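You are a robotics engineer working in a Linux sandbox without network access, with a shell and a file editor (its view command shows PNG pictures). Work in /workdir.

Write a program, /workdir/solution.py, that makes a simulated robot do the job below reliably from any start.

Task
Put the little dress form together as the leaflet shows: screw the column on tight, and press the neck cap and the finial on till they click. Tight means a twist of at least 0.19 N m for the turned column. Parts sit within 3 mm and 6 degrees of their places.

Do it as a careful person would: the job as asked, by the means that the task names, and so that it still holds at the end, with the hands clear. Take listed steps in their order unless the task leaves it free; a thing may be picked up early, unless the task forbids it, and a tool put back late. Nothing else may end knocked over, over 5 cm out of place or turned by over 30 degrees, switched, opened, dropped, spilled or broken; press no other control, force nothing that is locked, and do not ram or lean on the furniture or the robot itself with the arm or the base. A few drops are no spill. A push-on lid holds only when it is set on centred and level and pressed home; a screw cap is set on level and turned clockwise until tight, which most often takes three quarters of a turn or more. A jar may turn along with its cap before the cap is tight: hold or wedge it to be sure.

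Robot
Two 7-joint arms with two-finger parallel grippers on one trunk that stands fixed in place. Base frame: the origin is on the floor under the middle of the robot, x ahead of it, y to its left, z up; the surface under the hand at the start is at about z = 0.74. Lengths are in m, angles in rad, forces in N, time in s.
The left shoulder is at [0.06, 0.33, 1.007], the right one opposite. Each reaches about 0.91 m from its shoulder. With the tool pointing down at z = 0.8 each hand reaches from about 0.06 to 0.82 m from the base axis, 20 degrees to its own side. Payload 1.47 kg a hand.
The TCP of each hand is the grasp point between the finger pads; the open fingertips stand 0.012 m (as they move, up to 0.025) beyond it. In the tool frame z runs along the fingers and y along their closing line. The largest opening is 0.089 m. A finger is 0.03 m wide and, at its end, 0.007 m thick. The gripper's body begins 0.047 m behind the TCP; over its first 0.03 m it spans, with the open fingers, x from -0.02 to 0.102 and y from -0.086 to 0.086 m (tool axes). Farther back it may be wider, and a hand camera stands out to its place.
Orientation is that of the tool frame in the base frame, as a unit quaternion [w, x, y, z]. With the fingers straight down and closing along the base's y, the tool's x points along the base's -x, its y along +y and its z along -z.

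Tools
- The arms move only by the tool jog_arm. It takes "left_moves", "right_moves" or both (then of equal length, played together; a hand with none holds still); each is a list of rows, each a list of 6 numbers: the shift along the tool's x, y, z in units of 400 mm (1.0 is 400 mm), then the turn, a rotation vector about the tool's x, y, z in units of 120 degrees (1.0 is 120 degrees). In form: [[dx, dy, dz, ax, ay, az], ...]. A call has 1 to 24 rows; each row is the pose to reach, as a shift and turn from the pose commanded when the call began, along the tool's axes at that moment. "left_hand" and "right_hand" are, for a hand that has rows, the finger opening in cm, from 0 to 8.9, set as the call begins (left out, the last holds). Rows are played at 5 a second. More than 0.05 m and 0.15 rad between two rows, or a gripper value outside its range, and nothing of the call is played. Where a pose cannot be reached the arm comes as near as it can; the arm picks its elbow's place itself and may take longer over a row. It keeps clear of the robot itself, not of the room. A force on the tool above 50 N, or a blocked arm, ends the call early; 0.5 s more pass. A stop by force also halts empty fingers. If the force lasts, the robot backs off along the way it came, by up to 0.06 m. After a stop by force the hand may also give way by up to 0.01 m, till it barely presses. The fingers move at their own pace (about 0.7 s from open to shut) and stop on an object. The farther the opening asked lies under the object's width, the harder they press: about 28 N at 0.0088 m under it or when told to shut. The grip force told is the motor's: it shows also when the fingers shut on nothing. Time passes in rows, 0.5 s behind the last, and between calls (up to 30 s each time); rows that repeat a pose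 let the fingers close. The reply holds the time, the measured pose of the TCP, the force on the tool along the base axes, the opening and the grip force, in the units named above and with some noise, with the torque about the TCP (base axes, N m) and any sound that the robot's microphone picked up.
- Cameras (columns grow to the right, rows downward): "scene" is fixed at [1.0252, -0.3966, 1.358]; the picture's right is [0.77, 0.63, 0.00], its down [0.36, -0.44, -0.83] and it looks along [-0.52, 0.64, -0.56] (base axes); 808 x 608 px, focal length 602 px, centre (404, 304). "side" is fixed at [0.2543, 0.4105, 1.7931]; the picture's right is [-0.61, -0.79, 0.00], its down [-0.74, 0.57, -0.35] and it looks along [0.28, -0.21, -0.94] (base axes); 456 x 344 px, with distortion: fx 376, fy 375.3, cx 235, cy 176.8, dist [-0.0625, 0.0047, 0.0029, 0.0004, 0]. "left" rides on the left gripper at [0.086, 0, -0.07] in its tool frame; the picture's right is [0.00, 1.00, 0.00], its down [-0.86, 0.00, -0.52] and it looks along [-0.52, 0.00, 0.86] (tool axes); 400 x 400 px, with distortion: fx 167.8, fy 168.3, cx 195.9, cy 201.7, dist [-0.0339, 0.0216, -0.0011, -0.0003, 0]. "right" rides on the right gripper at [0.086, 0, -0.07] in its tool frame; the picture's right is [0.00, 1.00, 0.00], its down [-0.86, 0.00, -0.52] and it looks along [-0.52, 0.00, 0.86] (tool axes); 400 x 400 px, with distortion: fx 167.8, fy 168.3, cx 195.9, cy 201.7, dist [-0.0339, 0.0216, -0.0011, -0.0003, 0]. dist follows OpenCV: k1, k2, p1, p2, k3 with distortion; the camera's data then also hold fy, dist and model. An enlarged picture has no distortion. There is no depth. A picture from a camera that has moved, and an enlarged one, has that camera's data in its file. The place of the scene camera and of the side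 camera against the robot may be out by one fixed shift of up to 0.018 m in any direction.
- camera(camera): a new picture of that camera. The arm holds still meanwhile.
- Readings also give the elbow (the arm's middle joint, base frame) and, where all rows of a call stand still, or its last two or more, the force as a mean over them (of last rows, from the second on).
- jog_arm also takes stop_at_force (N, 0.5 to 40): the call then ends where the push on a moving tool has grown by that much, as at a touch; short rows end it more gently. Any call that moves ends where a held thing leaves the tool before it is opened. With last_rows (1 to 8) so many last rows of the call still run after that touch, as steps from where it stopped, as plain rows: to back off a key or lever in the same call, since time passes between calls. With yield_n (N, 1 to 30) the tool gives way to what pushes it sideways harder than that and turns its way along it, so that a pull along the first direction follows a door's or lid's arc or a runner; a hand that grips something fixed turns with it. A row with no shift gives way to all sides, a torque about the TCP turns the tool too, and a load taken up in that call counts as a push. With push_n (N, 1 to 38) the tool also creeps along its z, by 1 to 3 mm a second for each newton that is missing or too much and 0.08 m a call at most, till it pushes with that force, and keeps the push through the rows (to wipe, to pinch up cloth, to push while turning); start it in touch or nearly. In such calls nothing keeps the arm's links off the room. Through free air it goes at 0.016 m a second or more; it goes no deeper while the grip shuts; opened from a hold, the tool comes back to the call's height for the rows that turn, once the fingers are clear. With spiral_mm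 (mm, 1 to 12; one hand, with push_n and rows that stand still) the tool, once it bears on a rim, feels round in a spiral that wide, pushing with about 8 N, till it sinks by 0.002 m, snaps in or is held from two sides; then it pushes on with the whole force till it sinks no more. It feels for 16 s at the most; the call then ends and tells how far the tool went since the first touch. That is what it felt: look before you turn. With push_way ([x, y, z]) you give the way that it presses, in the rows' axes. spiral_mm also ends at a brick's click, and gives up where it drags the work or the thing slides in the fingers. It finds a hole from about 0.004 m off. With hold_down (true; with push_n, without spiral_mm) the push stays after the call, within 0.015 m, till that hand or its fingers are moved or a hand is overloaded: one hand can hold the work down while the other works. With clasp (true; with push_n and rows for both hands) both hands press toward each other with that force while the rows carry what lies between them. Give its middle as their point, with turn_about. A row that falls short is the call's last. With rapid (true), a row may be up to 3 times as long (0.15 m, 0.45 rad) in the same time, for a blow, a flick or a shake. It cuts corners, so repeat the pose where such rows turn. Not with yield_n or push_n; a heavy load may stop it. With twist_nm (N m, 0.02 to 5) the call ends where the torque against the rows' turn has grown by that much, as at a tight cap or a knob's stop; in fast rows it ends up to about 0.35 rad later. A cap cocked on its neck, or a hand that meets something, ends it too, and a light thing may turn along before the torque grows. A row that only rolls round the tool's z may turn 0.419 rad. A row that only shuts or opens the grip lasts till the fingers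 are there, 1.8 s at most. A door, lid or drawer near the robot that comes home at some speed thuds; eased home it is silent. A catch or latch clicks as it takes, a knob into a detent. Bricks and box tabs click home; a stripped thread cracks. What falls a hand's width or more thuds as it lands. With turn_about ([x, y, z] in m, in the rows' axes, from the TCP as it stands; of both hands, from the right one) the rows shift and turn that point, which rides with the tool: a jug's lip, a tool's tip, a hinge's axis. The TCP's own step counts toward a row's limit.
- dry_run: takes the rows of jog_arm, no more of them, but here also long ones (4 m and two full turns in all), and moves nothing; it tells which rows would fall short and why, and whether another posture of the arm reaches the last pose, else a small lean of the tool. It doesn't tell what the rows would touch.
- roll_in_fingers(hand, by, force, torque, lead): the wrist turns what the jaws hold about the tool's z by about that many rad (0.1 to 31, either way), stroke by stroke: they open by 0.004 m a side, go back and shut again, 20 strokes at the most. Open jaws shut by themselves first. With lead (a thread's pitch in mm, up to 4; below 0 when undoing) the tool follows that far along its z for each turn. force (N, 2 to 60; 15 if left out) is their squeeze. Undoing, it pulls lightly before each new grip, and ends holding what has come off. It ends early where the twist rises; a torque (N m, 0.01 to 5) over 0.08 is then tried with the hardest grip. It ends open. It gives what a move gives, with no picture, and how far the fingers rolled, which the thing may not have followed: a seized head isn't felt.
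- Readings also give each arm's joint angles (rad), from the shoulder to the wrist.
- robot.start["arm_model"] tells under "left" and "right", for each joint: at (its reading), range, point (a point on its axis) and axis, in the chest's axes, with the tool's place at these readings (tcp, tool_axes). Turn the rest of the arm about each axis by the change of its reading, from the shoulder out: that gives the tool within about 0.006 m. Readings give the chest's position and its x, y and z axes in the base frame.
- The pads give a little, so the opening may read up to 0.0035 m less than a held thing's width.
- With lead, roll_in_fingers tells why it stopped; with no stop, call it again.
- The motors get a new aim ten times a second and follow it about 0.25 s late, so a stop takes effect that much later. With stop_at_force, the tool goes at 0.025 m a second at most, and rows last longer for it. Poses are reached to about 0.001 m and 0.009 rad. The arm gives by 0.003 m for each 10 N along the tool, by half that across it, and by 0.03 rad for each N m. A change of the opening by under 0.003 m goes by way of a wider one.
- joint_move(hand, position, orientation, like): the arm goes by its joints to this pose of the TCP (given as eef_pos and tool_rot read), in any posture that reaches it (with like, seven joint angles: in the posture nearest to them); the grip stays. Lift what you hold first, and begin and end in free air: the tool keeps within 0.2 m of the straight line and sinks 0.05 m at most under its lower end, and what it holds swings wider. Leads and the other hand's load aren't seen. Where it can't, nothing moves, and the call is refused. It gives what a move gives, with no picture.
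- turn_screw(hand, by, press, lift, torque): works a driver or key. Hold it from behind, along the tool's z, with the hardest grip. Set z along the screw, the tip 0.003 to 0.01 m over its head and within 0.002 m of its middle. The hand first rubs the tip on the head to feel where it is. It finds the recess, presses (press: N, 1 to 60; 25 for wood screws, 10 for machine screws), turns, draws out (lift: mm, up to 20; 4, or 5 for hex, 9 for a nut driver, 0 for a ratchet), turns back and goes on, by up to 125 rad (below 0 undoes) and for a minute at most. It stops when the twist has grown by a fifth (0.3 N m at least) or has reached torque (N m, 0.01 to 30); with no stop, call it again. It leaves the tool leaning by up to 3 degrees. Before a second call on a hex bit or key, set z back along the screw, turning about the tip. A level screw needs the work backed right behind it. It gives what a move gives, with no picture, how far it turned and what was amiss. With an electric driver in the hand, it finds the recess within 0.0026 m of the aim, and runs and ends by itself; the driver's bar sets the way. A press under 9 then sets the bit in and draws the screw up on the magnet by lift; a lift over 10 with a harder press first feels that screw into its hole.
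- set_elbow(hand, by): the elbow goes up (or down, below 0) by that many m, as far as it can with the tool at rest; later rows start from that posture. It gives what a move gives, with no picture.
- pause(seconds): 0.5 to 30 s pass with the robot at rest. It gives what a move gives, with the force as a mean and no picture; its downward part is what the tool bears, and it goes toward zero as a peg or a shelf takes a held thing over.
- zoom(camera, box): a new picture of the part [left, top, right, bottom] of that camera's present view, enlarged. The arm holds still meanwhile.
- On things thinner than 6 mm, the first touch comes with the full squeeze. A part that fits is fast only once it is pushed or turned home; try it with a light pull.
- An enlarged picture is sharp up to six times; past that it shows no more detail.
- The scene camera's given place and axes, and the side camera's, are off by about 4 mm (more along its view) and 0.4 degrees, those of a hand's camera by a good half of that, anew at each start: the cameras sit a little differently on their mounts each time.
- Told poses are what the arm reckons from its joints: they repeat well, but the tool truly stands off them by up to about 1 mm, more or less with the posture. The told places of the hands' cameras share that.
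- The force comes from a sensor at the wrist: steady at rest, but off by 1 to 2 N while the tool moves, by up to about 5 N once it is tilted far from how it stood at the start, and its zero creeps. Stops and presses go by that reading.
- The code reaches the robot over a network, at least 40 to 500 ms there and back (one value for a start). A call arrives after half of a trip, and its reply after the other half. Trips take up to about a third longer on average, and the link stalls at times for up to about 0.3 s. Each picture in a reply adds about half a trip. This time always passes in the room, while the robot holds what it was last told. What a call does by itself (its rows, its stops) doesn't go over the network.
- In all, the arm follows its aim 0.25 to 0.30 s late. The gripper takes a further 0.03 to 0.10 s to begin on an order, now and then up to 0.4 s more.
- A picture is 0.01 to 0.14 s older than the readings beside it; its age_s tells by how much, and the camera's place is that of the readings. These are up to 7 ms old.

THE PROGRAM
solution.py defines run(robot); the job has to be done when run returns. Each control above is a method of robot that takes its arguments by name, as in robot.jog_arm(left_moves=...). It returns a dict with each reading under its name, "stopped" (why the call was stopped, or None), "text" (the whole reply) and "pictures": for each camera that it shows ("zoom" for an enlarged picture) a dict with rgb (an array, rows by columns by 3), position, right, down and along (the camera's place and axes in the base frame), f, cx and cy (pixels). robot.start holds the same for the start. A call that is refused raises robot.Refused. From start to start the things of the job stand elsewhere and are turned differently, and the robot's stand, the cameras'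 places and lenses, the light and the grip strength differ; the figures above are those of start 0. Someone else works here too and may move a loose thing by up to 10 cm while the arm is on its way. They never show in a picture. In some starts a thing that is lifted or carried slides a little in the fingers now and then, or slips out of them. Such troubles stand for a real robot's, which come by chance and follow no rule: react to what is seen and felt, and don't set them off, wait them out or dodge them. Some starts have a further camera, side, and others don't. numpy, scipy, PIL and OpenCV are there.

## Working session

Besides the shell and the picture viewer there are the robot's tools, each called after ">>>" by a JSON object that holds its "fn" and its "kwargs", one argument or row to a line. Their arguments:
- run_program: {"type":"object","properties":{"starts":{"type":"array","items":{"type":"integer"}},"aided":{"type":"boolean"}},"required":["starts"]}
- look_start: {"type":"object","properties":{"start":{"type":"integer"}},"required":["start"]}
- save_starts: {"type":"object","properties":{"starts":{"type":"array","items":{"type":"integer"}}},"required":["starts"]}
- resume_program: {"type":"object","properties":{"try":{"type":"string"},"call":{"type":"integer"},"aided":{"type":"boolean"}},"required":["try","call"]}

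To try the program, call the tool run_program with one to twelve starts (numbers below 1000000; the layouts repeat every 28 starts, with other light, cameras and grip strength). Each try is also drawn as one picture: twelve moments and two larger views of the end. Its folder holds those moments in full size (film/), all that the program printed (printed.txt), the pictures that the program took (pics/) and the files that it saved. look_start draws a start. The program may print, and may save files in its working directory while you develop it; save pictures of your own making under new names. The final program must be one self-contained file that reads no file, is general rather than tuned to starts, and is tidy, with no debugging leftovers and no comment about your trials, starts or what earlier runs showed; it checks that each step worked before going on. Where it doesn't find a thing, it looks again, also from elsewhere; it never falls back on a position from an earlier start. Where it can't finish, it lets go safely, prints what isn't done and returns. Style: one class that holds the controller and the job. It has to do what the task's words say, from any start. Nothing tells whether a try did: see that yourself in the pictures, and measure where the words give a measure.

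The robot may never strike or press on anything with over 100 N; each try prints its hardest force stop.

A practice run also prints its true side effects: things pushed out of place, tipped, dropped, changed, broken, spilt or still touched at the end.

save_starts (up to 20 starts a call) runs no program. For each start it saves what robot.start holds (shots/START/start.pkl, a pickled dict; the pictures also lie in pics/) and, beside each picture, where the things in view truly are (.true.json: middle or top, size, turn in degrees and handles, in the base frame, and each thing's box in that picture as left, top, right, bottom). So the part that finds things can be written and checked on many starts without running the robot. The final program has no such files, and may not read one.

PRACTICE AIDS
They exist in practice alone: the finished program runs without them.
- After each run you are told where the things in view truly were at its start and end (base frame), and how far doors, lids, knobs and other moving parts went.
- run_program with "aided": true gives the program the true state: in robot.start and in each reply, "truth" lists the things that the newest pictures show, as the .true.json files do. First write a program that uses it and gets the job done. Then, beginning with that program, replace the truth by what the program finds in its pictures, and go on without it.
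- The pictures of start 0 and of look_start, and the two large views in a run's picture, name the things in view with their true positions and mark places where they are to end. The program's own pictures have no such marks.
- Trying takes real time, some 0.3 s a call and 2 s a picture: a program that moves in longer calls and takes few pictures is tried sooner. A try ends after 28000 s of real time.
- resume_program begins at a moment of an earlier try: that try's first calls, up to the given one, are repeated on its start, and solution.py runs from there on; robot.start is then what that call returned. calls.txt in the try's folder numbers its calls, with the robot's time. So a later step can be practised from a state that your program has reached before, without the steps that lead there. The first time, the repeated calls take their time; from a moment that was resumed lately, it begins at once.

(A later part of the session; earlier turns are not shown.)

```bash
cd /workdir && sed -n 1,170p src/b_vision.py
```

```text
# ---------------------------------------------------------------- pictures

# Where each material lies in log (red / green, blue / green), reckoned from the mat's own tint.
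TINTS = {
    'mat': [((0, 0), (0.03, 0))],
    'white': [((0.16, 0.13), (0.25, 0.05))],
    'linen': [((0.24, -0.04), (0.33, -0.1))],
    'wood': [((0.39, -0.03), (0.7, -0.4)), ((0.34, -0.16), (0.52, -0.24))],
    'brass': [((0.06, -0.28), (0.25, -1.3)), ((0.17, -0.26), (0.35, -1.3)), ((0.27, -0.28), (0.55, -1.1))],
}

# Parts that may be taken for one another, by the ends of their names.
KINDS = (('torso',), ('foot',), ('column', 'cap'), ('rosette', 'sleeve', 'finial'))

# Sets of places from which the left hand looks over the table: x, y, z, yaw, tilt. The right hand's are their mirror.
SURVEYS = ([(0.52, 0.26, 1.08, 0, 0.17), (0.36, 0.16, 1.06, 0.25, 0.65)],
           [(0.5, 0.08, 1.09, 0, 0.3), (0.55, 0.36, 1.06, -0.5, 0.5), (0.64, 0.2, 1.04, 0, 0.35)])


def tint_of(rgb):
    level = np.log(cv2.GaussianBlur(rgb, (0, 0), 0.8) + 8)
    return level[..., (0, 2)] - level[..., 1:2]


def mat_tint(rgb):
    """The commonest greenish tint of a picture."""
    tint = tint_of(rgb.astype(np.float32)).reshape(-1, 2)
    tint = tint[tint[:, 0] < min(-0.05, np.percentile(tint[:, 0], 10) + 0.08)]
    return np.median(tint, axis=0)


def stitch(tiles):
    """One picture from enlargements that were taken from the same place."""
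    f = tiles[0]['f']
    corners = [(np.array([[0, 0], t['rgb'].shape[1::-1]]) - (t['cx'], t['cy'])) * f / t['f'] for t in tiles]
    low, high = np.min(corners, axis=(0, 1)) + 2, np.max(corners, axis=(0, 1)) - 2
    size = tuple((high - low).astype(int))
    rgb = np.zeros((size[1], size[0], 3), np.uint8)
    for tile, (corner, _) in zip(tiles, corners):
        cv2.warpAffine(tile['rgb'], np.c_[np.eye(2) * f / tile['f'], corner - low], size, rgb,
                       borderMode=cv2.BORDER_TRANSPARENT)
    return dict(tiles[0], rgb=rgb, cx=-low[0], cy=-low[1])


def make_view(picture, mat):
    rgb = picture['rgb'].astype(np.float32)
    tint = tint_of(rgb) - mat
    gaps = {}
    for stuff, stretches in TINTS.items():
        gaps[stuff] = np.inf
        for start, end in np.float32(stretches):
            share = np.clip((tint - start) @ (end - start) / length(end - start) ** 2, 0, 1)
            gaps[stuff] = np.minimum(gaps[stuff], ((tint - start - share[..., None] * (end - start)) ** 2).sum(-1))
    nearest = np.min(list(gaps.values()), axis=0)
    odds = {stuff: np.exp((nearest - gap) / 0.003) for stuff, gap in gaps.items()}
    total = sum(odds.values())
    like = {stuff: odd / total for stuff, odd in odds.items()}
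    smooth = cv2.GaussianBlur(rgb, (0, 0), 0.8)
    grey = smooth.mean(-1)
    light = np.percentile(grey[::4, ::4], 85)
    glare = np.clip((smooth.min(-1) - 195) / 35, 0, 1)
    like['black'] = like['white'] * np.clip(4 - 7 * grey / light, 0, 1)
    like['white'] = np.maximum(like['white'] - like['black'], glare * (1 - like['mat']))
    for stuff, least in (('linen', 0.55), ('brass', 0)):
        like[stuff] = np.maximum(like[stuff], glare * np.clip(3 * cv2.blur(like[stuff], (21, 21)), least, 0.8))
    tones = np.dstack([grey, 2 * (smooth[..., 0] - smooth[..., 1]), smooth[..., 0] + smooth[..., 1] - 2 * smooth[..., 2]])
    return Record(rgb=picture['rgb'], eye=np.array(picture['position']), f=picture['f'],
                  axes=np.c_[picture['right'], picture['down'], picture['along']],
                  middle=np.array([picture['cx'], picture['cy']]), size=np.array(grey.shape[::-1]),
                  like=like, tones=tones / light, hand=[])


def project(view, points):
    local = (points - view.eye) @ view.axes
    return local[..., :2] / np.maximum(local[..., 2:], 1e-3) * view.f + view.middle


def in_picture(view, pixels, margin=2):
    return ((pixels > margin) & (pixels < view.size - 1 - margin)).all(-1)


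def share_in(view, item):
    return in_picture(view, project(view, apply(item.pose, item.points))).mean()


def on_level(view, pixels, height):
    """Where the rays of these pixels meet a level plane."""
    pixels = np.asarray(pixels, float)
    rays = np.concatenate([(pixels - view.middle) / view.f, np.ones_like(pixels[..., :1])], -1) @ view.axes.T
    return view.eye + rays * (height - view.eye[2]) / np.minimum(rays[..., 2:], -1e-3)


def sample(image, pixels):
    return cv2.remap(image, pixels.astype(np.float32), None, cv2.INTER_LINEAR, borderMode=cv2.BORDER_REPLICATE)


def silhouette(polygons, corner, size, scale=1.0):
    mask = np.zeros(tuple(size[::-1]), np.uint8)
    for polygon in polygons:
        fixed = np.clip(np.round((polygon - corner) * scale * 16), -1e6, 1e6).astype(np.int32)
        cv2.fillConvexPoly(mask, cv2.convexHull(fixed), 1, shift=4)
    return mask


def covered(view, things):
    polygons = [project(view, apply(t.pose, p.points)) for t in things for p in t.pieces]
    return silhouette(polygons, 0, view.size)


def hidden(eye, points, things):
    """Which of the points one of the things hides from the eye."""
    blocked = np.zeros(len(points), bool)
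    for item in things:
        back = inverse(item.pose)
        start, rays = apply(back, eye), (points - eye) @ item.pose[:3, :3]
        near = np.flatnonzero(length(np.cross(unit(rays), item.centre - start)) < item.radius)
        for solid in item.pieces if len(near) else ():
            rate = rays[near] @ solid.planes[:, :3].T + 1e-12
            meet = -(solid.planes[:, :3] @ start + solid.planes[:, 3]) / rate
            enter = np.where(rate < 0, meet, 0).max(1)
            blocked[near] |= enter < np.where(rate > 0, meet, 1).min(1)
    return blocked


def edges_of(item, view, others):
    """Points on the outline and rims of a thing that a view should show."""
    corners = [apply(item.pose, p.points) for p in item.pieces]
    pixels = [project(view, c) for c in corners]
    spacing = max(0.6 * MM, item.radius / 40)
    stuffs = [p.stuff for p in item.pieces]
    low = np.maximum(np.vstack(pixels).min(0) - 4, 0)
    size = (np.minimum(np.vstack(pixels).max(0) + 4, view.size) - low).astype(int)
    if size.min() < 4:
        return None
    masks = {stuff: silhouette([p for p, s in zip(pixels, stuffs) if s == stuff], low, size) for stuff in set(stuffs)}
    found = []
    for points, flat, stuff in zip(corners, pixels, stuffs):
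        loop = points[cv2.convexHull(flat.astype(np.float32), returnPoints=False)[:, 0]]
        sides = np.roll(loop, -1, 0) - loop
        spans = length(np.cross(sides, unit(loop - view.eye)))
        ends = np.cumsum(spans)
        at = np.arange(spacing / 2, ends[-1], spacing)
        side = np.searchsorted(ends, at)
        spots = loop[side] + sides[side] * (1 - (ends[side] - at) / spans[side])[:, None]
        out = unit(np.cross(sides[side], spots - view.eye))
        beside = spots + out * (1.8 * length(spots - view.eye) / view.f)[:, None]
        free = sample(masks[stuff], (project(view, beside) - low)[None])[0] == 0
        found.append((spots[free], out[free], stuff, 2 * MM))
    for edge in item.rims:
        every = max(1, round(spacing / length(edge.points[1] - edge.points[0])))
        spots = apply(item.pose, edge.points[::every])
        found.append((spots, unit(np.cross(edge.along[::every] @ item.pose[:3, :3].T, spots - view.eye)), edge.kind, edge.sunk))
    spots, out = (np.vstack([f[k] for f in found]) for k in (0, 1))
    stuff, sunk = (np.concatenate([np.full(len(f[0]), f[k]) for f in found]) for k in (2, 3))
    keep = np.flatnonzero(in_picture(view, project(view, spots)))
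    probes = spots - unit(spots - view.eye) * sunk[:, None] + out * (0.3 * MM * np.isin(stuff, stuffs))[:, None]
    own = keep[stuff[keep] != item.stuff]
    keep = np.setdiff1d(keep, own[hidden(view.eye, probes[own], [item])])
    whole = len(keep)
    screens = [other for other in (*others, *view.hand) if other.name != item.name]
    keep = keep[~hidden(view.eye, probes[keep] + out[keep] * 0.5 * MM, screens)]
    if len(keep) < 8:
        return None
    return Record(spots=spots[keep], out=out[keep], stuff=stuff[keep], spacing=spacing, share=len(keep) / whole)


def find_edges(view, edges, reach):
    """Across each expected edge: where the picture has edges, and how well they suit."""
```

```bash
cd /workdir && cat src/c_moving.py src/d_planning.py
```

```text
# ---------------------------------------------------------------- the job

class Setback(Exception):
    """A step did not go as it should."""


class DressFormJob:

    def __init__(self, robot):
        start = robot.start
        self.robot, self.readings, self.heard = robot, dict(start), ''
        self.shoulders = {hand: np.add(start['chest position'], start['arm_model'][hand]['point'][0]) for hand in SIDES}
        self.cameras = {}
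        for hand in SIDES:
            picture = start['pictures'][hand]
            pose = frame(picture['position'], np.c_[picture['right'], picture['down'], picture['along']])
            self.cameras[hand] = Record(lens=picture, mount=inverse(self.tool(hand)) @ pose, mat=mat_tint(picture['rgb']))
        self.table = extent_of([make_view(camera.lens, camera.mat) for camera in self.cameras.values()])
        self.parts, self.boards, self.leaflet = make_parts(), make_boards(), make_leaflet()
        self.cross = make_cross(*self.parts[:2])
        self.hand = 'left'    # the hand at work
        self.held = None      # the part in that hand
        self.hold = None      # that part's pose in the tool frame
        self.site = None      # where the studded foot is to stand
        self.placed = 0       # how many parts are together
        self.tight = False    # whether the column has been screwed tight
        self.reserved = []    # room that nothing is to be set down in
        self.lost_at = None   # where a part was last before it went missing
        self.refusals = []    # grasps that came to nothing

    # ------------------------------------------------------------ readings and moves

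    def call(self, name, **arguments):
        try:
            reply = getattr(self.robot, name)(**arguments)
        except self.robot.Refused as refusal:
            raise Setback(f'{name} was refused: {refusal}') from None
        self.readings.update(reply)
        self.heard += ''.join(line for line in reply['text'].splitlines() if 'heard' in line)
        return reply

    def read(self, name, hand=None):
        return np.array(self.readings[f'{hand or self.hand}_{name}'])

    def tool(self, hand=None):
        axes = Rotation.from_quat(np.roll(self.read('tool_rot', hand), -1)).as_matrix()
        return frame(self.read('eef_pos', hand), axes)

    def opening(self):
        return round(float(self.read('grip_width')), 4)

    def other_hand(self):
        return next(hand for hand in SIDES if hand != self.hand)

    def stance(self, tool=None):
        """Place, lean and yaw of a pose, or of the hand as it is; the yaw is counted as the wrist has to roll."""
        wound = 0 if tool is not None else self.read('joint angles')[6] * SIDES[self.hand]
        tool = self.tool() if tool is None else tool
        middle = heading(tool[:3, 3] - self.shoulders[self.hand]) + wound
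        return np.r_[tool[:3, 3], swing(-Z, tool[:3, 2])[:2], middle + wrap(yaw_of(tool) - middle)]

    def send(self, steps, width=None, **options):
        """One call that takes the hand by these shifts and turns; tells why it stopped, if it did."""
        options[self.hand + '_moves'] = (np.array(steps) / np.repeat((0.4, 120 * DEG), 3)).tolist()
        if width is not None:
            options[self.hand + '_hand'] = float(np.clip(width * 100, 0, 8.9))
        stopped = self.call('jog_arm', **options)['stopped']
        if self.held:
            self.held.pose = self.tool() @ self.hold
            if self.opening() < 0.4 * self.held.width:
                lost, self.held = self.held, None
                self.lose(lost)
                raise Setback(f'the {lost.name} slipped out of the fingers')
        return stopped

    def jog(self, poses, width=None, **options):
        return self.send([np.r_[step[:3, 3], turn_of(step)] for step in inverse(self.tool()) @ np.array(poses)], width, **options)

    def roll(self, by, step=0.4, **options):
        """Roll the tool about its own z; seen from behind, above zero is clockwise."""
        return self.send([(0, 0, 0, 0, 0, angle) for angle in np.linspace(0, by, int(abs(by) / step) + 2)[1:]], **options)

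    def play(self, poses, width=None):
        """Go through poses in free air, in one call, and come to rest."""
        stopped = self.jog(poses + poses[-1:] * 2, width)
        miss = inverse(self.tool()) @ poses[-1]
        if stopped or length(miss[:3, 3]) > 10 * MM or length(turn_of(miss)) > 0.06:
            raise Setback(f'the {self.hand} hand did not get there: {stopped or "out of reach"}')

    def mind_elbow(self):
        """Raise the elbow if it has sunk or swung toward a wall; tells how much room it has there."""
        shoulder, elbow = self.shoulders[self.hand], self.read('elbow')
        highest = elbow_of(wrist_of(self.tool(), shoulder), shoulder)
        if elbow[2] < highest[2] - 0.06 or self.from_sides(elbow) < min(0.18, self.from_sides(highest) - 0.035):
            self.call('set_elbow', hand=self.hand, by=0.15)
        return self.from_sides(self.read('elbow')) - 0.08

    def sweep(self, poses, width=None):
        """Go a long way, in stretches so short that the elbow cannot stray into a wall."""
        while poses:
            leeway_left = self.mind_elbow()
            wrists = wrist_of(np.array([self.tool(), *poses]), self.shoulders[self.hand])
            count = np.clip(np.searchsorted(length(np.diff(wrists, axis=0)).cumsum(), 1.5 * leeway_left), 2, 20)
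            self.play(poses[:count], width)
            poses, width = poses[count:], None

    def line(self, goal, step):
        start, end = self.stance(), self.stance(goal)
        end[5] = start[5] + wrap(end[5] - start[5])
        return between(start, end, step)

    def move(self, goal, step=0.025):
        """A short, straight move."""
        poses = self.line(goal, step)
        for first in range(0, len(poses), 20):
            self.play(poses[first:first + 20])

    def move_exactly(self, goal):
        for _ in range(3):
            self.move(goal)
            miss = inverse(self.tool()) @ goal
            if length(miss[:3, 3]) < 0.4 * MM and length(turn_of(miss)) < 0.005:
                break

    def feel(self, goal, force, step=2.5 * MM):
        """Creep straight toward a pose; tells whether something stopped the hand on the way."""
        poses = self.line(goal, step)
        return any(self.jog(poses[first:first + 24], stop_at_force=force) for first in range(0, len(poses), 24))

    def set_fingers(self, width):
        self.send([np.zeros(6)], width)

    def travel(self, goal, width=None):
        """Go to a pose by a way that is clear; a held part may have slid, so it comes down the last of it by feel."""
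        legs = self.route(goal, max(width or 0, self.opening()))
        for leg in legs:
            gently = self.held and leg is legs[-1] and self.tool()[2, 3] > goal[2, 3] + 8 * MM
            self.sweep(leg[:-1] if gently else leg, width)
            width = None
            if gently and self.feel(goal, 6, step=5 * MM):
                self.move(shifted(self.tool(), Z * 8 * MM))
        if width:
            self.set_fingers(width)

    def rest_of(self, hand):
        return aimed((0.35, 0.3 * SIDES[hand], 1.09), 0)

    def resting(self, hand):
        return length((self.tool(hand) - self.rest_of(hand))[:3, 3]) < 0.02

    def park(self):
        self.travel(self.rest_of(self.hand))

    def use(self, hand):
        """Set this hand to work, with the other one out of the way."""
        if hand != self.hand:
            self.park()
            self.hand = hand

    @contextmanager
    def other_hand_at_work(self):
        """The hand at work stays as it is, with what it holds, while the other one does something."""
        held, self.held, self.hand = self.held, None, self.other_hand()
        try:
            yield
        finally:
            self.held, self.hand = held, self.other_hand()

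    def other_arm(self):
        """The other arm as things to keep clear of, unless it is at rest."""
        hand = self.other_hand()
        if self.resting(hand):
            return []
        tool, width = self.tool(hand), max(round(float(self.read('grip_width', hand)), 2), 0.01)
        return make_arm(tool, width, wrist_of(tool, self.shoulders[hand]), self.read('elbow', hand))

    # ------------------------------------------------------------ room, routes and grasps

    def from_sides(self, points):
        """How far points keep from the table's ends, where a wall may stand."""
        return np.minimum(points[..., 1] - self.table[0, 1], self.table[1, 1] - points[..., 1])

    def headroom(self, hand, tools, corners):
        """For each pose, the room that the arm and the tool's corners have from the walls and over the table.

        The mat and the boards are known more exactly than other things, so room over them counts threefold.
        """
        tools, shoulder = np.array(tools), self.shoulders[hand]
        points, wrist = corners @ tools[:, :3, :3].transpose(0, 2, 1) + tools[:, None, :3, 3], wrist_of(tools, shoulder)
        return np.min([3 * (points[..., 2] - self.floor(points, 4 * MM)).min(1), wrist[:, 2] - TABLE - 0.08,
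                       self.from_sides(points).min(1), self.from_sides(wrist) - 0.07,
                       self.from_sides(elbow_of(wrist, shoulder)) - 0.08], axis=0)

    def room(self, hand, tools, width, points, hold=None):
        """The least room that an arm, and the held part at this hold, has in any of these poses; things count by their points."""
        model, shoulder = make_hand(round(width, 3)), self.shoulders[hand]
        load = [] if hold is None else [apply(hold, self.held.points)]
        least = self.headroom(hand, tools, np.vstack([model.points, *load])).min()
        if least > 0:
            wrists = wrist_of(np.array(tools), shoulder)
            tall = points[points[:, 2] > wrists[:, 2].min() - 0.1]
            least = min(least, distance_to(model, tools, points),
                        *(off_line(tall, *ends).min(initial=1) - 0.07 for ends in zip(wrists, elbow_of(wrists, shoulder))))
        return min(least, distance_to(self.held, np.array(tools) @ hold, points)) if load and least > 0 else least

    def drawn_in(self, stance):
        """A stance, drawn toward the shoulder as far as it takes to be in reach."""
        shoulder, stance = self.shoulders[self.hand], stance.copy()
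        for _ in range(40):
            if length(wrist_of(aimed(stance[:3], stance[5], stance[3:5]), shoulder) - shoulder) < REACH + 4 * MM:
                break
            stance[:2] -= 5 * MM * unit(stance[:2] - shoulder[:2])
        return stance

    def route(self, goal, width):
        """Legs that lead up, across and down to a pose, as low as leaves room."""
        start, end = self.stance(), self.stance(goal)
        points, hold = cloud_of(self.known()), self.hold if self.held else None
        at_ends = min(self.room(self.hand, [tool], width, points, hold) for tool in (self.tool(), goal))
        aside, lowest, best = np.r_[unit(np.cross(end[:3] - start[:3], Z)), 0, 0, 0], max(start[2], end[2]), None
        rises = np.arange(0, max(1.14 - lowest, 0.05), 0.02)
        for rise, detour in sorted(product(rises, (0, 0.08, -0.08, 0.16, -0.16)), key=lambda way: way[0] + abs(way[1])):
            tops = [np.r_[stance[:2], lowest + rise, stance[3:]] for stance in (start, end)]
            tops[1:1] = [(tops[0] + tops[1]) / 2 + aside * detour] if detour else []
            corners = [start, *map(self.drawn_in, tops), end]
            legs = [between(a, b, 0.02) for a, b in zip(corners, corners[1:])]
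            spare = self.room(self.hand, legs[0][-1:] + sum(legs[1:-1], []), width, points, hold) - 20 * MM
            if best is None or spare > best[0]:
                spare = min(spare, self.room(self.hand, legs[0] + legs[-1], width, points, hold) - min(at_ends - MM, 5 * MM))
                best = max(best or (-1,), (spare, corners), key=lambda way: way[0])
            if best[0] >= 0:
                break
        if best[0] < -14 * MM:
            raise Setback(f'the {self.hand} hand has no clear way')
        return [between(a, b, 0.04) for a, b in zip(best[1], best[1][1:]) if length(b - a) > MM]

    def viewpoint(self, point, like, distance):
        """A tool pose, as like the given one as may be, from which the camera looks down on a point."""
        stance, mount, shoulder = self.stance(like), self.cameras[self.hand].mount, self.shoulders[self.hand]
        out, options = unit((point - shoulder) * (1, 1, 0)), []
        for spin, share, back, side, far in product((0, 0.7, -0.7, 1.5, -1.5), (1, 0.5, 0), (0, 0.3, 0.6, -0.3),
                                                    (0, 0.3, -0.3), (1, 1.3, 1.7, 2.3)):
            axes = aimed(point, stance[5] + spin, stance[3:5] * share)[:3, :3]
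            ray = unit(back * out + side * np.cross(Z, out) - Z)
            tool = frame(point - ray * distance * far - axes @ mount[:3, 3], axes)
            x, y, z = ray @ axes
            if -0.12 < -x / z < 0.65 and abs(y / z) < 0.5 and np.isfinite(strain(tool, shoulder)):
                options.append((0.5 * abs(spin) + 0.3 * (1 - share) + 1.5 * np.hypot(back, side) + far, tool))
        points, hold = cloud_of(self.known()), self.hold if self.held else None
        marks, best = point + 6 * MM * np.array([X, -X, Y, -Y]) + Z * 2 * MM, (np.inf, None)
        for cost, tool in sorted(options, key=lambda option: option[0]):
            if cost >= best[0]:
                break
            load = [posed(self.held, tool @ hold)] if self.held else []
            cost += hidden((tool @ mount)[:3, 3], marks, self.known() + load).sum()
            if cost < best[0] and self.room(self.hand, [tool], self.opening(), points, hold) > 18 * MM:
                best = cost, tool
        if best[1] is None:
            raise Setback(f'the {self.hand} hand has nowhere to look from')
        return best[1]

    def placing_strain(self, hand, holds, aim, leave=0):
        """What it costs an arm to bring a part in these holds to each of an aim's poses, were nothing in the way."""
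        tools = aim.poses @ inverse(holds)[..., None, :, :]
        return aim.costs + np.maximum(*(strain(frame(Z * up) @ tools, self.shoulders[hand], leave) for up in (0, aim.rise)))

    def placing(self, hand, item, hold, aim, leave=0):
        """The cheapest of an aim's poses for a part in this hold: cost and pose."""
        tools, costs, best = aim.poses @ inverse(hold), self.placing_strain(hand, hold, aim, leave), (np.inf, None)
        for k in np.argsort(costs):
            if costs[k] + 0.1 >= best[0]:
                break
            ways = [([shifted(tools[k], Z * up) for up in (0, aim.rise / 2, aim.rise)], item.width + 4 * MM),
                    ([backed(tools[k], by) for by in (0, STANDOFF / 2, STANDOFF)], item.width + SLACK)]
            room = AMPLE
            for way, width in ways:
                if costs[k] + crowding(room, leave) < best[0]:
                    room = min(room, self.room(hand, way, width, aim.around), 3 * distance_to(make_hand(width), way, aim.stand))
            best = min(best, (costs[k] + crowding(room, leave), aim.poses[k]), key=lambda option: option[0])
        return best

    def grasp(self, item, aim, cants=(0,), hands=tuple(SIDES), things=None):
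        """The best grasp by which a part can be taken to an aim, or with no aim be held where it is; None if there is none.

        It keeps clear of the given things, or else of all that are known. Grasps are tried in the order of the least
        that they may cost, which rises as their neighbours turn out crowded.
        """
        tools, holds, costs, attitudes = grasps_on(item, cants)
        _, firsts, kinds = np.unique(holds.reshape(-1, 16).round(4) + 0.0, axis=0, return_index=True, return_inverse=True)
        around, own, lift = cloud_of(things or self.known(item)), cloud_of([item]), Z * (LIFT if aim else 0)
        corners = np.vstack([make_hand(item.width + extra).points for extra in (0, SLACK)])
        corners = corners[ConvexHull(corners).vertices]
        best, kinds = Record(cost=np.inf), kinds.ravel()
        for hand in sorted(hands, key=lambda hand: length(self.shoulders[hand] - item.pose[:3, 3])) if len(tools) else ():
            cost = costs + np.maximum(*(strain(frame(up) @ tools, self.shoulders[hand]) for up in (0 * lift, 2 * lift)))
            cost += 0.25 * (hand != self.hand)
            for _, tool in filter(lambda refusal: refusal[0] == hand, self.refusals):
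                cost += 1.5 * (length(tools[:, :3, 3] - tool[:3, 3]) < 0.03) * (abs(tools - tool).max((1, 2)) < 0.45)
            onward = self.placing_strain(hand, holds[firsts], aim).min(1) if aim else np.zeros(len(firsts))
            ceiling, sure = np.zeros(len(tools)), np.full(len(firsts), not aim)
            usable = np.isfinite(cost + onward[kinds])
            ceiling[usable] = self.headroom(hand, tools[usable], corners) if usable.any() else []
            for _ in range(1200):
                least = cost + onward[kinds] + crowding(ceiling)
                k = least.argmin()
                if least[k] + 0.12 >= best.cost:
                    break
                way = [backed(tools[k], by) for by in (0, STANDOFF / 2, STANDOFF)]
                room = self.room(hand, [tools[k], shifted(tools[k], lift)], item.width, around)
                room = min(room, self.room(hand, way, item.width + SLACK, around)) if room > 3 * MM else room
                alike = np.flatnonzero(attitudes == attitudes[k])
                ceiling[alike] = np.minimum(ceiling[alike], room + 2 * length(tools[alike, :3, 3] - tools[k, :3, 3]))
                room = min(room, 4 * distance_to(make_hand(item.width + SLACK), way, own)) if room > 3 * MM else room
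                if not sure[kinds[k]] and cost[k] + onward[kinds[k]] + crowding(room) < best.cost:
                    onward[kinds[k]], sure[kinds[k]] = self.placing(hand, item, holds[k], aim)[0], True
                total, cost[k] = cost[k] + onward[kinds[k]] + crowding(room), np.inf
                if total < best.cost:
                    best = Record(cost=total, item=item, aim=aim, hand=hand, tool=tools[k], hold=holds[k])
        return best if np.isfinite(best.cost) else None

    # ------------------------------------------------------------ where parts are to go

    def aim(self, kind, item, poses, rise, costs=0.0):
        """Poses at which a part may be put from so far above, with what stands round them."""
        stand = self.parts[:self.placed] if kind == 'seat' else []
        return Record(kind=kind, poses=np.array(poses), costs=np.zeros(len(poses)) + costs, rise=rise,
                      stand=cloud_of(stand), around=cloud_of(self.known(item, *stand)))

    def seat_of(self, item, yaw):
        if item.guide is None:
            return frame(self.site[:3, 3], turn(Z * yaw))
        guide = self.parts[item.guide]
        return frame(apply(guide.pose, Z * guide.high[2]) + Z * (item.seat - guide.seat - guide.high[2]), turn(Z * yaw))

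    def sits(self, item):
        """Whether the next part is on the stand, at its place or waiting there to be fastened."""
        if item.guide is None or item is not self.parts[self.placed]:
            return False
        yaw = heading(item.pose[:3, 0])
        off = (item.pose - self.seat_of(item, yaw))[:3, 3]
        askew = 0 if item.ways is None else abs(wrap(yaw - heading(self.parts[0].pose[:3, 0]) - item.ways)).min()
        return length(off[:2]) < 3 * MM and -4 * MM < off[2] < (6 if item.joint else 2.6) * MM and \
            max(askew, lean_of(item.pose)) < 4 * DEG

    def aim_at_seat(self, item):
        along = heading((self.parts[0].pose if self.placed else self.site)[:3, 0])
        yaws = np.arange(24) * 15 * DEG if item.ways is None else along + item.ways
        return self.aim('seat', item, [self.seat_of(item, yaw) for yaw in yaws], item.mouth - item.seat + HOVER + 10 * MM)

    def space(self, things, edges=True):
        """For each cell of the table, how far it is from these things and from the table's edges."""
        free = np.uint8(((CELLS[..., :2] > self.table[0]) & (CELLS[..., :2] < self.table[1])).all(-1) | (not edges))
        for item in things:
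            cv2.fillConvexPoly(free, cv2.convexHull(np.int32(np.c_[cell_of(apply(item.pose, item.points))[::-1]])), 0)
        return cv2.distanceTransform(free, cv2.DIST_L2, 5) * CELL

    def trouble(self, item, places, sites):
        """How awkward it is to bring a part from places to a stand at sites, and how much nearer it is than is good."""
        height = TABLE + item.mouth + item.high[2] + 0.29 - self.shoulders['left'][2]
        limit, fetches, brings = 0.076 + np.sqrt(REACH ** 2 - height ** 2), [], []
        for shoulder in self.shoulders.values():
            to_part, to_site = (places - shoulder)[..., :2], (sites - shoulder)[..., :2]
            behind = ramp(length(to_part) - length(to_site), -0.1, 0)
            in_line = ramp(abs(np.sin(heading(to_part) - heading(to_site))) * length(to_site), 0.15, 0.11)
            fetches.append(1.5 * ramp(length(to_part), 0.64, 0.8) + 9 * ramp(length(to_part), 0.82, 0.88) +
                           4 * behind * in_line * (item.joint == 'snap'))
            brings.append(np.maximum(length(to_site) - limit + 0.03, 0) ** 2 / 0.05 ** 2)
        direct = np.minimum(*(fetch + bring for fetch, bring in zip(fetches, brings)))
        keep = 0.135 if item.stuff == 'linen' else 0.1 if item.joint == 'snap' else 0.06
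        return np.minimum(direct, np.minimum(*fetches) + np.minimum(*brings) + 2.5), keep - length((places - sites)[..., :2])

    def lane_widths(self, sites, ways):
        """For each site, the most room to either side that a hand has as it reaches for a foot; the feet point these ways."""
        posts = [posed(post, board.pose) for board in self.boards for post in board.pieces[1:]]
        space = self.space([item for item in (*self.parts[4:], *posts, self.leaflet) if item.pose is not None], edges=False)
        outward = np.stack([np.cos(ways), np.sin(ways), 0 * ways], -1)
        widths = np.min([space[cell_of(sites[:, None] + outward * out)] for out in (0.12, 0.16, 0.2, 0.24)], axis=0)
        wrists = sites[:, None] + outward * 0.27
        usable = [(length(wrists - self.shoulders[hand]) < 0.62) & (outward[..., 1] * side > 0.3) for hand, side in SIDES.items()]
        return (widths * np.any(usable, axis=0)).max(1)

    def choose_site(self):
        """Where the stand is best built, and which parts are in the way there."""
        foot, spots = self.parts[0], CELLS[::2, ::2].reshape(-1, 3)
        spots = spots[(spots[:, 0] > self.table[0, 0]) & (spots[:, 0] < 0.75) & (abs(spots[:, 1]) < 0.3)]
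        sites = np.array([(*spot, yaw) for spot, yaw in product(spots, np.arange(12) * 15 * DEG)] +
                         [(*foot.pose[:2, 3], TABLE, heading(foot.pose[:3, 0]))])
        ways = sites[:, 3:] + np.arange(4) * np.pi / 2
        arms = np.stack([np.cos(ways), np.sin(ways), 0 * ways], -1)[:, :, None] * np.linspace(0.01, 0.07, 6)[:, None]
        under = cell_of(sites[:, None, :3] + arms.reshape(len(sites), -1, 3))
        clear = self.space([item for item in (*self.boards, self.leaflet) if item.pose is not None])[under].min(1) - 9 * MM
        cost, blocked = 50 * (clear < 7 * MM) + ramp(clear, 25 * MM, 7 * MM), []
        cost[-1] += 50 * (lean_of(foot.pose) > 1.5 * DEG) - 1.5
        cost += self.trouble(foot, middle_of(foot), sites[:, :3])[0]
        cost += 4 * sum(ramp(length((sites[:, :3] - shoulder)[:, :2]), 0.74, 0.82) for shoulder in self.shoulders.values())
        cost += 2 * ramp(self.lane_widths(sites[:, :3], ways), 70 * MM, 40 * MM)
        loose = [item for item in self.parts[1:] if item.pose is not None]
        for item in loose:
            trouble, too_near = self.trouble(item, middle_of(item), sites[:, :3])
            too_near = np.maximum(too_near, 22 * MM - self.space([item])[under].min(1))
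            cost += trouble + ramp(too_near, -25 * MM, 0) + (too_near > 0) * (2.5 if item.joint == 'snap' else 1.5)
            blocked.append(too_near > 0)
        best = cost.argmin()
        self.site = frame(sites[best, :3], turn(Z * sites[best, 3]))
        return [item for item, near in zip(loose, blocked) if near[best]]

    def aim_aside(self, item, attitudes=None):
        """Free places on the mat, upright or in these attitudes, from which a part can well be taken to the stand."""
        stand = [posed(foot, spun(self.site, foot.ways[0])) for foot in self.parts[:2]]
        others = self.known(item)
        own = item.radius if attitudes else length(item.points[:, :2]).max()
        clear = self.space([*others, *self.reserved, *(foot for foot in stand if foot.name != item.name)]) - own
        trouble, too_near = self.trouble(item, CELLS, self.site[:3, 3])
        tall = self.space([other for other in others if apply(other.pose, other.points)[:, 2].max() > TABLE + 0.08])
        cost = trouble + 9 * ramp(clear, 20 * MM, 8 * MM) + 2 * ramp(clear, 60 * MM, 15 * MM) + 2 * length(CELLS - middle_of(item))
        cost += 2 * ramp(too_near, -40 * MM, 0) + 9 * (too_near > 0) + 1.5 * ramp(tall, 0.12, 0.05)
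        cost += 0.6 * sum(ramp(length((CELLS - shoulder)[..., :2]), 0.62, 0.8) for shoulder in self.shoulders.values())
        cost[clear < 8 * MM] = np.inf
        poses, costs = [], []
        for _ in range(4):
            cell = np.unravel_index(cost.argmin(), cost.shape)
            for yaw, axes in product(np.arange(12) * 30 * DEG, attitudes or [np.eye(3)]):
                poses.append(self.settled(item, turn(Z * yaw) @ axes, CELLS[cell]))
                costs.append(cost[cell])
            cost[length(CELLS - CELLS[cell]) < 0.08] = np.inf
        return self.aim('mat', item, poses, LIFT, costs)

    def aim_in_air(self, foot, hand):
        """Poses, half way through a quarter turn about its length, in which this hand can hold out a foot to the other."""
        points, poses, costs = cloud_of(self.known(foot)), [], []
        rolls = (135, -135) if lean_of(foot.pose) > 135 * DEG else (45, -45)
        for x, y, yaw, roll in product((0.48, 0.55, 0.62), (-0.1, 0, 0.1), (0, 20, -20, 180, 160, 200), rolls):
            axes = turn(Z * yaw * DEG) @ turn(X * roll * DEG)
            if axes @ foot.pose[2, :3] @ unit(Z + Y * SIDES[hand]) > 0.85:
                height = points[length(points[:, :2] - (x, y)) < 0.2, 2].max(initial=TABLE) + 0.06
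                poses.append(frame((x, y, height), axes))
                costs.append(8 * (height - TABLE) + 3 * abs(y) + 4 * abs(x - 0.5) + 2 * ramp(x - self.table[0, 0], 0.12, 0.05))
        return self.aim('air', foot, poses, 0, costs) if poses else None
```

```bash
cd /workdir && cat src/e_seeing.py
```

```text
    # ------------------------------------------------------------ what is where

    def known(self, *but):
        """The things whose places are known, other than the given ones and what a hand holds."""
        skip = [item.name for item in (*but, self.held) if item]
        things = (*self.parts, *self.boards, self.leaflet, *self.other_arm())
        return [item for item in things if item.pose is not None and item.name not in skip]

    def lose(self, item):
        self.lost_at, item.pose = middle_of(item), None

    def floor(self, points, margin=0.0):
        """The height of the mat or a board under each point."""
        height = np.full(points.shape[:-1], TABLE)
        for board in self.boards:
            if board.pose is not None:
                out = abs((points - board.pose[:3, 3]) @ board.pose[:3, :2]) - board.high[:2]
                height[np.maximum(out[..., 0], out[..., 1]) < margin] = TABLE + BOARD
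        return height

    def on_table(self, point, margin=0.0):
        return bool(((point[:2] > self.table[0] + margin) & (point[:2] < self.table[1] - margin)).all())

    def settled(self, item, axes, spot):
        """The pose of a thing that rests in this attitude with its middle over a spot."""
        pose = frame(spot - axes @ item.centre, axes)
        points = apply(pose, item.points)
        under = self.floor(points) if item.ways is None and 0.2 < lean_of(pose) < 0.6 else self.floor(spot[None])
        return shifted(pose, Z * (under - points[:, 2]).max())

    def along_ray(self, item, axes, view, pixel):
        """The resting pose in this attitude whose middle shows at a pixel."""
        height = TABLE + item.centre[2]
        for _ in range(3):
            pose = self.settled(item, axes, on_level(view, pixel, height))
            height = apply(pose, item.centre)[2]
        return shifted(pose, on_level(view, pixel, height) - apply(pose, item.centre))

    def guesses(self, item, view, pixel, radius):
        """The few resting poses that best cover a part's material near a pixel."""
        poses, step = [], 10 if item.radius > 0.05 else 20
        for rest in item.rests:
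            level = abs(np.sin(rest)) < 0.01
            span = 1 if level and item.ways is None else 180 if level and item.stuff == 'wood' else 360
            poses += [self.along_ray(item, turn(Z * yaw) @ turn(X * rest), view, pixel) for yaw in np.arange(0, span, step) * DEG]
        found, kept = match(item, poses, view, self.known(item, *self.boards), radius), []
        for guess in found:
            twin = any(apart(item, guess.pose, other.pose) < (20 if lean_of(guess.pose) * lean_of(other.pose) < 1e-6 else 50) * DEG
                       for other in kept)
            if guess.overlap > max(0.4, 0.8 * found[0].overlap) and not twin:
                pixel = project(view, apply(guess.pose, item.centre))
                kept.append(Record(pose=self.along_ray(item, guess.pose[:3, :3], view, pixel), overlap=guess.overlap))
        return sorted(kept, key=lambda guess: lean_of(guess.pose) > DEG)[:5]

    def judge(self, item, guess, views):
        """Fit a guess as resting squarely and, if that is clearly better, as leaning on something."""
        others, reach = self.known(item), max(2 * MM, item.radius / 12)
        best = square = fit(item, guess.pose, views, leeway((5, 5, 0.7), (0.2, 0.2, 10)), others, reach)
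        if square.score < (0.55 if item.stuff == 'steel' else 0.8):
            loose = fit(item, square.pose, views, leeway((5, 5, 3), (8, 8, 10)), others, reach)
            best = loose if loose.score > square.score + 0.1 else square
        best.guess = Record(pose=square.pose, overlap=guess.overlap)
        best.worth = best.merit * np.sqrt(guess.overlap * min(1, 0.3 + best.seen)) * (1 if lean_of(best.pose) < 0.1 else 0.88)
        return best

    def sightings(self, group, view):
        """For each patch of a view, what it could be among a group of parts of one material."""
        for pixel, count in blobs(view, group[0].stuff, self.known(*self.boards), self.table):
            spot = on_level(view, pixel, TABLE + 0.015)
            area, found = count * (length(spot - view.eye) / view.f) ** 2, []
            for item in group:
                sides = np.sort(item.high - item.low)
                if 0.2 * sides[0] * sides[1] < area < 5 * sides[1] * sides[2] + 0.004 * (item.stuff == 'wood'):
                    radius = max(0.6 * item.radius, min(1.5 * np.sqrt(area) - item.radius, 0.06))
                    found += [(item, self.judge(item, guess, [view])) for guess in self.guesses(item, view, pixel, radius)]
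            if found:
                yield found

    def cross_check(self, item, result, views):
        """The worth of a sighting over all the views that should show it; each may be a little off."""
        fits = [fit(item, result.pose, [view], leeway((3, 3, 1), 1), self.known(item), 5 * MM) for view in views]
        shares = [f.seen * share_in(view, posed(item, f.pose)) ** 2 for f, view in zip(fits, views)]
        merits = [f.merit / result.merit for f in fits]
        return result.worth * np.average([*merits, 0.8], weights=[*shares, 0.2])

    def detect(self, views, wanted):
        """Look for the wanted parts all over these views."""
        for item in wanted:
            item.pose = None
        for names in KINDS:
            group, found = [item for item in wanted if item.name.endswith(names)], []
            for view in views if group else ():
                for patch in self.sightings(group, view):
                    top = max(result.worth for _, result in patch)
                    found += [(self.cross_check(item, result, views) * (result.worth / top) ** 2, item, result.pose)
                              for item, result in patch if result.worth > max(0.25, 0.6 * top)]
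            for worth, item, pose in sorted(found, key=lambda f: -f[0]):
                taken = any(outside(other, apply(inverse(other.pose) @ pose, item.centre[None]))[0] < 4 * MM
                            for other in self.parts if other.pose is not None and other is not self.held)
                if item.pose is None and not taken and worth > 0.25:
                    item.pose = pose

    def find_fixtures(self, views, wide_views):
        """Find the table's edges, the boards, the leaflet and the pole in its holder."""
        self.table = extent_of(views + wide_views)
        mat, pole = mat_map(views), self.parts[4]
        patch = find_patch(mat, np.array([-0.21, -0.096]), np.array([0.21, -0.06]), np.arange(-150, -30, 2) * DEG, True)
        self.leaflet.pose = patch.pose if patch.score > 0.4 else None
        for board, quarters in zip(self.boards, ((0, 1, 2, 3), (0, 2))):
            patch = find_patch(mat, board.low[:2], board.high[:2], np.arange(0, 360 / len(quarters), 3) * DEG)
            board.pose, found = None, []
            for view, quarter in product(views if patch.score > 0.4 else (), quarters):
                result = fit(board, spun(patch.pose, quarter * np.pi / 2), [view],
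                             leeway((6, 6, 0.5), (0.05, 0.05, 3)), self.known(), 7 * MM)
                result.worth = result.score * result.seen * share_in(view, posed(board, result.pose))
                if len(quarters) == 4:
                    result.pole = fit(pole, result.pose @ frame((*np.multiply(HOLDER, MM), BOARD)), [view],
                                      leeway((1.5, 1.5, 0.5), 0.5), [posed(board, result.pose)], 2 * MM)
                    result.worth *= result.pole.score
                found.append(result)
            if found:
                best = max(found, key=lambda f: f.worth)
                board.pose = best.pose
                if len(quarters) == 4:
                    pole.pose = best.pole.pose

    # ------------------------------------------------------------ looking

    def enlarge(self, box):
        picture = self.call('zoom', camera=self.hand, box=[int(side) for side in box])['pictures']['zoom']
        right, down, along, position = (self.tool() @ self.cameras[self.hand].mount)[:3].T
        return dict(picture, position=position, right=right, down=down, along=along)

    def view_of(self, picture):
        view = make_view(picture, self.cameras[self.hand].mat)
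        view.hand = [posed(make_fingers(self.held.width if self.held else self.opening()), self.tool())]
        view.hand += [posed(self.held, self.held.pose)] if self.held else []
        return view

    def look(self, points, margin):
        """An enlarged view of these points and a margin round them."""
        camera = self.cameras[self.hand]
        lens, local = camera.lens, apply(inverse(self.tool() @ camera.mount), points)
        depth = np.maximum(local[:, 2:], 0.04)
        rays = np.clip(local[:, :2] / depth, -1.1, 1.1)
        spread = (rays ** 2).sum(1, keepdims=True)
        pixels = rays * (1 + lens['dist'][0] * spread + lens['dist'][1] * spread ** 2) * lens['f'] + (lens['cx'], lens['cy'])
        low, high = (pixels - margin * lens['f'] / depth).min(0), (pixels + margin * lens['f'] / depth).max(0)
        size = len(lens['rgb'])
        half = int(np.clip((high - low).max() / 2, size / 12 + 1, size / 3))
        middle = np.clip((low + high) / 2, half, size - half).round()
        return self.view_of(self.enlarge([*middle - half, *middle + half]))

    def calibrate(self):
        """Find how the camera truly sits, from where it shows the fingers; gives a wide view as well."""
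        camera = self.cameras[self.hand]
        self.travel(aimed((0.55, 0.22 * SIDES[self.hand], 1.06), 0) @ frame(axes=turn(Y * 0.7)), 0.089)
        wide = self.enlarge([0, 0, *camera.lens['rgb'].shape[1::-1]])
        camera.mat = mat_tint(wide['rgb'])
        tool, fingers = self.tool(), make_fingers(self.opening())
        view, seen = self.look(apply(tool, [(0.008, 0, 0.012)]), 0.065), tool
        for reach in (9, 2.5, 1):
            seen = fit(fingers, seen, [view], leeway(3, 0.01), reach=reach * MM).pose
        camera.mount = shifted(camera.mount, fingers.centre - apply(inverse(tool) @ seen, fingers.centre))
        return self.view_of(wide)

    def overview(self, places):
        """Views of the table from these places: x, y, z, yaw and tilt, as they are for the left hand."""
        views, side, lens = [], SIDES[self.hand], self.cameras[self.hand].lens
        tile, middle = int(0.75 * lens['f']), int(lens['cx'])
        for x, y, z, yaw, tilt in places:
            tool = aimed((x, y * side, z), yaw * side) @ frame(axes=turn(Y * tilt))
            if self.room(self.hand, [tool], self.opening(), cloud_of(self.known())) > 20 * MM:
                self.travel(tool)
                corners = product((middle - tile + 2, middle), (0, tile - 2))
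                views.append(self.view_of(stitch([self.enlarge((u, v, u + tile, v + tile)) for u, v in corners])))
        return views

    def hands(self):
        return sorted(SIDES, key=lambda hand: hand != self.hand)

    def survey(self):
        views, wide_views = [], []
        for hand in self.hands():
            self.use(hand)
            wide_views.append(self.calibrate())
            views += self.overview(SURVEYS[0])
        self.find_fixtures(views, wide_views)
        self.detect(views, [item for item in self.parts if item.stuff != 'steel'])

    def search(self, item):
        """Find a part again: round where it was last, then all over the table from several places."""
        if item.pose is not None:
            self.lose(item)
        if self.lost_at is not None:
            spot, self.lost_at = np.r_[self.lost_at[:2], TABLE + 0.02], None
            with suppress(Setback):
                self.travel(self.viewpoint(spot, aimed(spot, heading(spot - self.shoulders[self.hand])), 0.26))
                self.detect([self.look(spot[None], 0.17)], [item])
        for places in SURVEYS:
            if item.pose is None:
                views, loose = [], [other for other in self.parts[self.placed:] if other.stuff != 'steel' or other is item]
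                for hand in self.hands():
                    self.use(hand)
                    views += self.overview(places)
                before = [other.pose for other in loose]
                self.detect(views, loose)
                for other, pose in zip(loose, before):
                    other.pose = pose if other.pose is None else other.pose
        if item.pose is None:
            raise Setback(f'the {item.name} is nowhere to be seen')

    def touch_up(self, view, but):
        """Correct the places of the loose things that a close view shows."""
        for item in self.known(but, self.leaflet, *self.parts[:self.placed]):
            if share_in(view, item) > 0.3:
                result = fit(item, item.pose, [view], leeway((3, 3, 0.3), (0.1, 0.1, 1)), self.known(item), 5 * MM)
                if result.score > 0.55 and result.seen > 0.5:
                    item.pose = result.pose

    def recognise(self, item, view):
        """How a part may lie, best first, if a close view shows it where it is thought to be."""
        pose, item.pose = item.pose, None
        pixel, radius = project(view, apply(pose, item.centre)), max(12 * MM, 0.3 * item.radius)
        if item.stuff == 'steel':
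            found = [self.judge(item, Record(pose=shifted(pose, MM * np.r_[offset, 0]), overlap=1), [view])
                     for offset in product((-4, 0, 4), repeat=2)]
            rivals = []
        else:
            on_stand = self.placed and length((pose - self.site)[:2, 3]) < 0.02
            guesses = [Record(pose=pose, overlap=1)] if on_stand else match(item, [pose], view, self.known(*self.boards), radius)
            guesses += self.guesses(item, view, pixel, radius)
            found = [self.judge(item, guess, [view]) for guess in guesses]
            names = next(names for names in KINDS if item.name.endswith(names))
            rivals = [(self.judge(other, guess, [view]), other) for other in self.parts[self.placed:]
                      if other is not item and other.name.endswith(names) for guess in self.guesses(other, view, pixel, radius)]
        found.sort(key=lambda result: -result.worth)
        result, rival = max(rivals, key=lambda rival: rival[0].worth, default=(Record(worth=0), None))
        if result.worth > max(0.4, 1.2 * found[0].worth):
            item.pose, rival.pose = rival.pose, result.pose
            raise Setback(f'what was taken for the {item.name} is the {rival.name}')
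        item.pose = found[0].pose if found[0].worth > 0.35 else pose
        return [result.guess for result in found[:4] if result.worth > max(0.35, 0.7 * found[0].worth)]

    def confirm(self, item, guesses, views):
        """Settle how a part lies from two views; tells whether it is as the first guess had it."""
        found = [self.judge(item, guess, views) for guess in guesses]
        best = max(found, key=lambda result: result.worth * (1.06 if result is found[0] else 1))
        if fit(item, best.pose, views[-1:], leeway(0.5, 0.5), self.known(item), 1.5 * MM).score < 0.3:
            raise Setback(f'the {item.name} is no longer where it was')
        same = best is found[0] and apart(item, best.pose, item.pose) < 8 * DEG
        item.pose = best.pose
        return same

    def measure_hold(self, view):
        """Find how the held part sits in the fingers; it may have slid down or swung about their closing line."""
        item, tool, others = self.held, self.tool(), self.known()
        pose, closing = tool @ self.hold, tool[:3, 1]
        line = np.vstack(item.grips)
        pad = line[length(apply(self.hold, line) - Z * (finger_reach(item.width) - 8 * MM)).argmin()]
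        down = unit(closing * closing[2] - Z)
        shifts = leeway((0.5, 0.3, 3), 1, np.c_[np.cross(closing, down), closing, down])[:3, :3]

        def attempt(start, swung, reach):
            spin, axis = (2, start[:3, 2]) if item.stuff == 'linen' else (0.2, tool[:3, 2])
            firmness = leeway(1, (0.2, swung, spin), np.c_[np.cross(closing, axis), closing, axis])
            firmness[:3, :3] = shifts
            return fit(item, start, [view], firmness, others, reach, pivot=pad)

        best = attempt(pose, 0.3, 2.5 * MM)
        loose = [attempt(best.pose, 6, 2.5 * MM)]
        if best.score < 0.7:
            loose += [attempt(shifted(turned(pose, closing * angle, apply(pose, pad)), down * slide), 6, 3 * MM)
                      for angle, slide in product(np.array([0, -8, 8, -20, 20, -40, 40]) * DEG, (0, 4 * MM, 9 * MM))]
        other = max(loose, key=lambda result: result.score * min(1, 2 * result.seen))
        best = other if other.score > best.score + 0.06 else best
        if best.score < 0.3:
            raise Setback(f'the {item.name} does not show in the fingers as it should')
        self.hold, item.pose = inverse(tool) @ best.pose, best.pose

    def find_foot(self, views, reach=5 * MM):
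        """Fit the studded foot and move the whole stand with it; tells whether it was there."""
        foot, stand = self.parts[0], self.parts[:self.placed]
        result = fit(foot, foot.pose, views, leeway((3, 3, 0.4), (0.05, 0.05, 3)), self.known(), reach)
        if result.score > 0.45:
            self.move_stand(result.pose)
        return result.score > 0.45

    def move_stand(self, pose):
        change = pose @ inverse(self.parts[0].pose)
        for item in self.parts[:self.placed]:
            item.pose = change @ item.pose
        self.site = pose

    def find_guide(self, guide, views):
        spread = (1.5, 1.5, 0.6 if self.tight or not guide.joint else 2)
        result = fit(guide, guide.pose, views, leeway(spread, (0.1, 0.1, 2)), self.known(), 3 * MM, pivot=Z * guide.high[2])
        if result.score > 0.35:
            guide.pose = result.pose
        return result.score > 0.35

    def find_feet_again(self, view, radius):
        """Move the stand to where a wide view shows its feet."""
        foot = self.parts[0]
        poses = [spun(foot.pose, angle) for angle in np.arange(-40, 41, 5) * DEG]
        found = match(self.cross if self.placed > 1 else foot, poses, view, self.known(*self.boards, *self.parts[:self.placed]), radius)
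        if found[0].overlap > 0.3:
            self.move_stand(found[0].pose)
```

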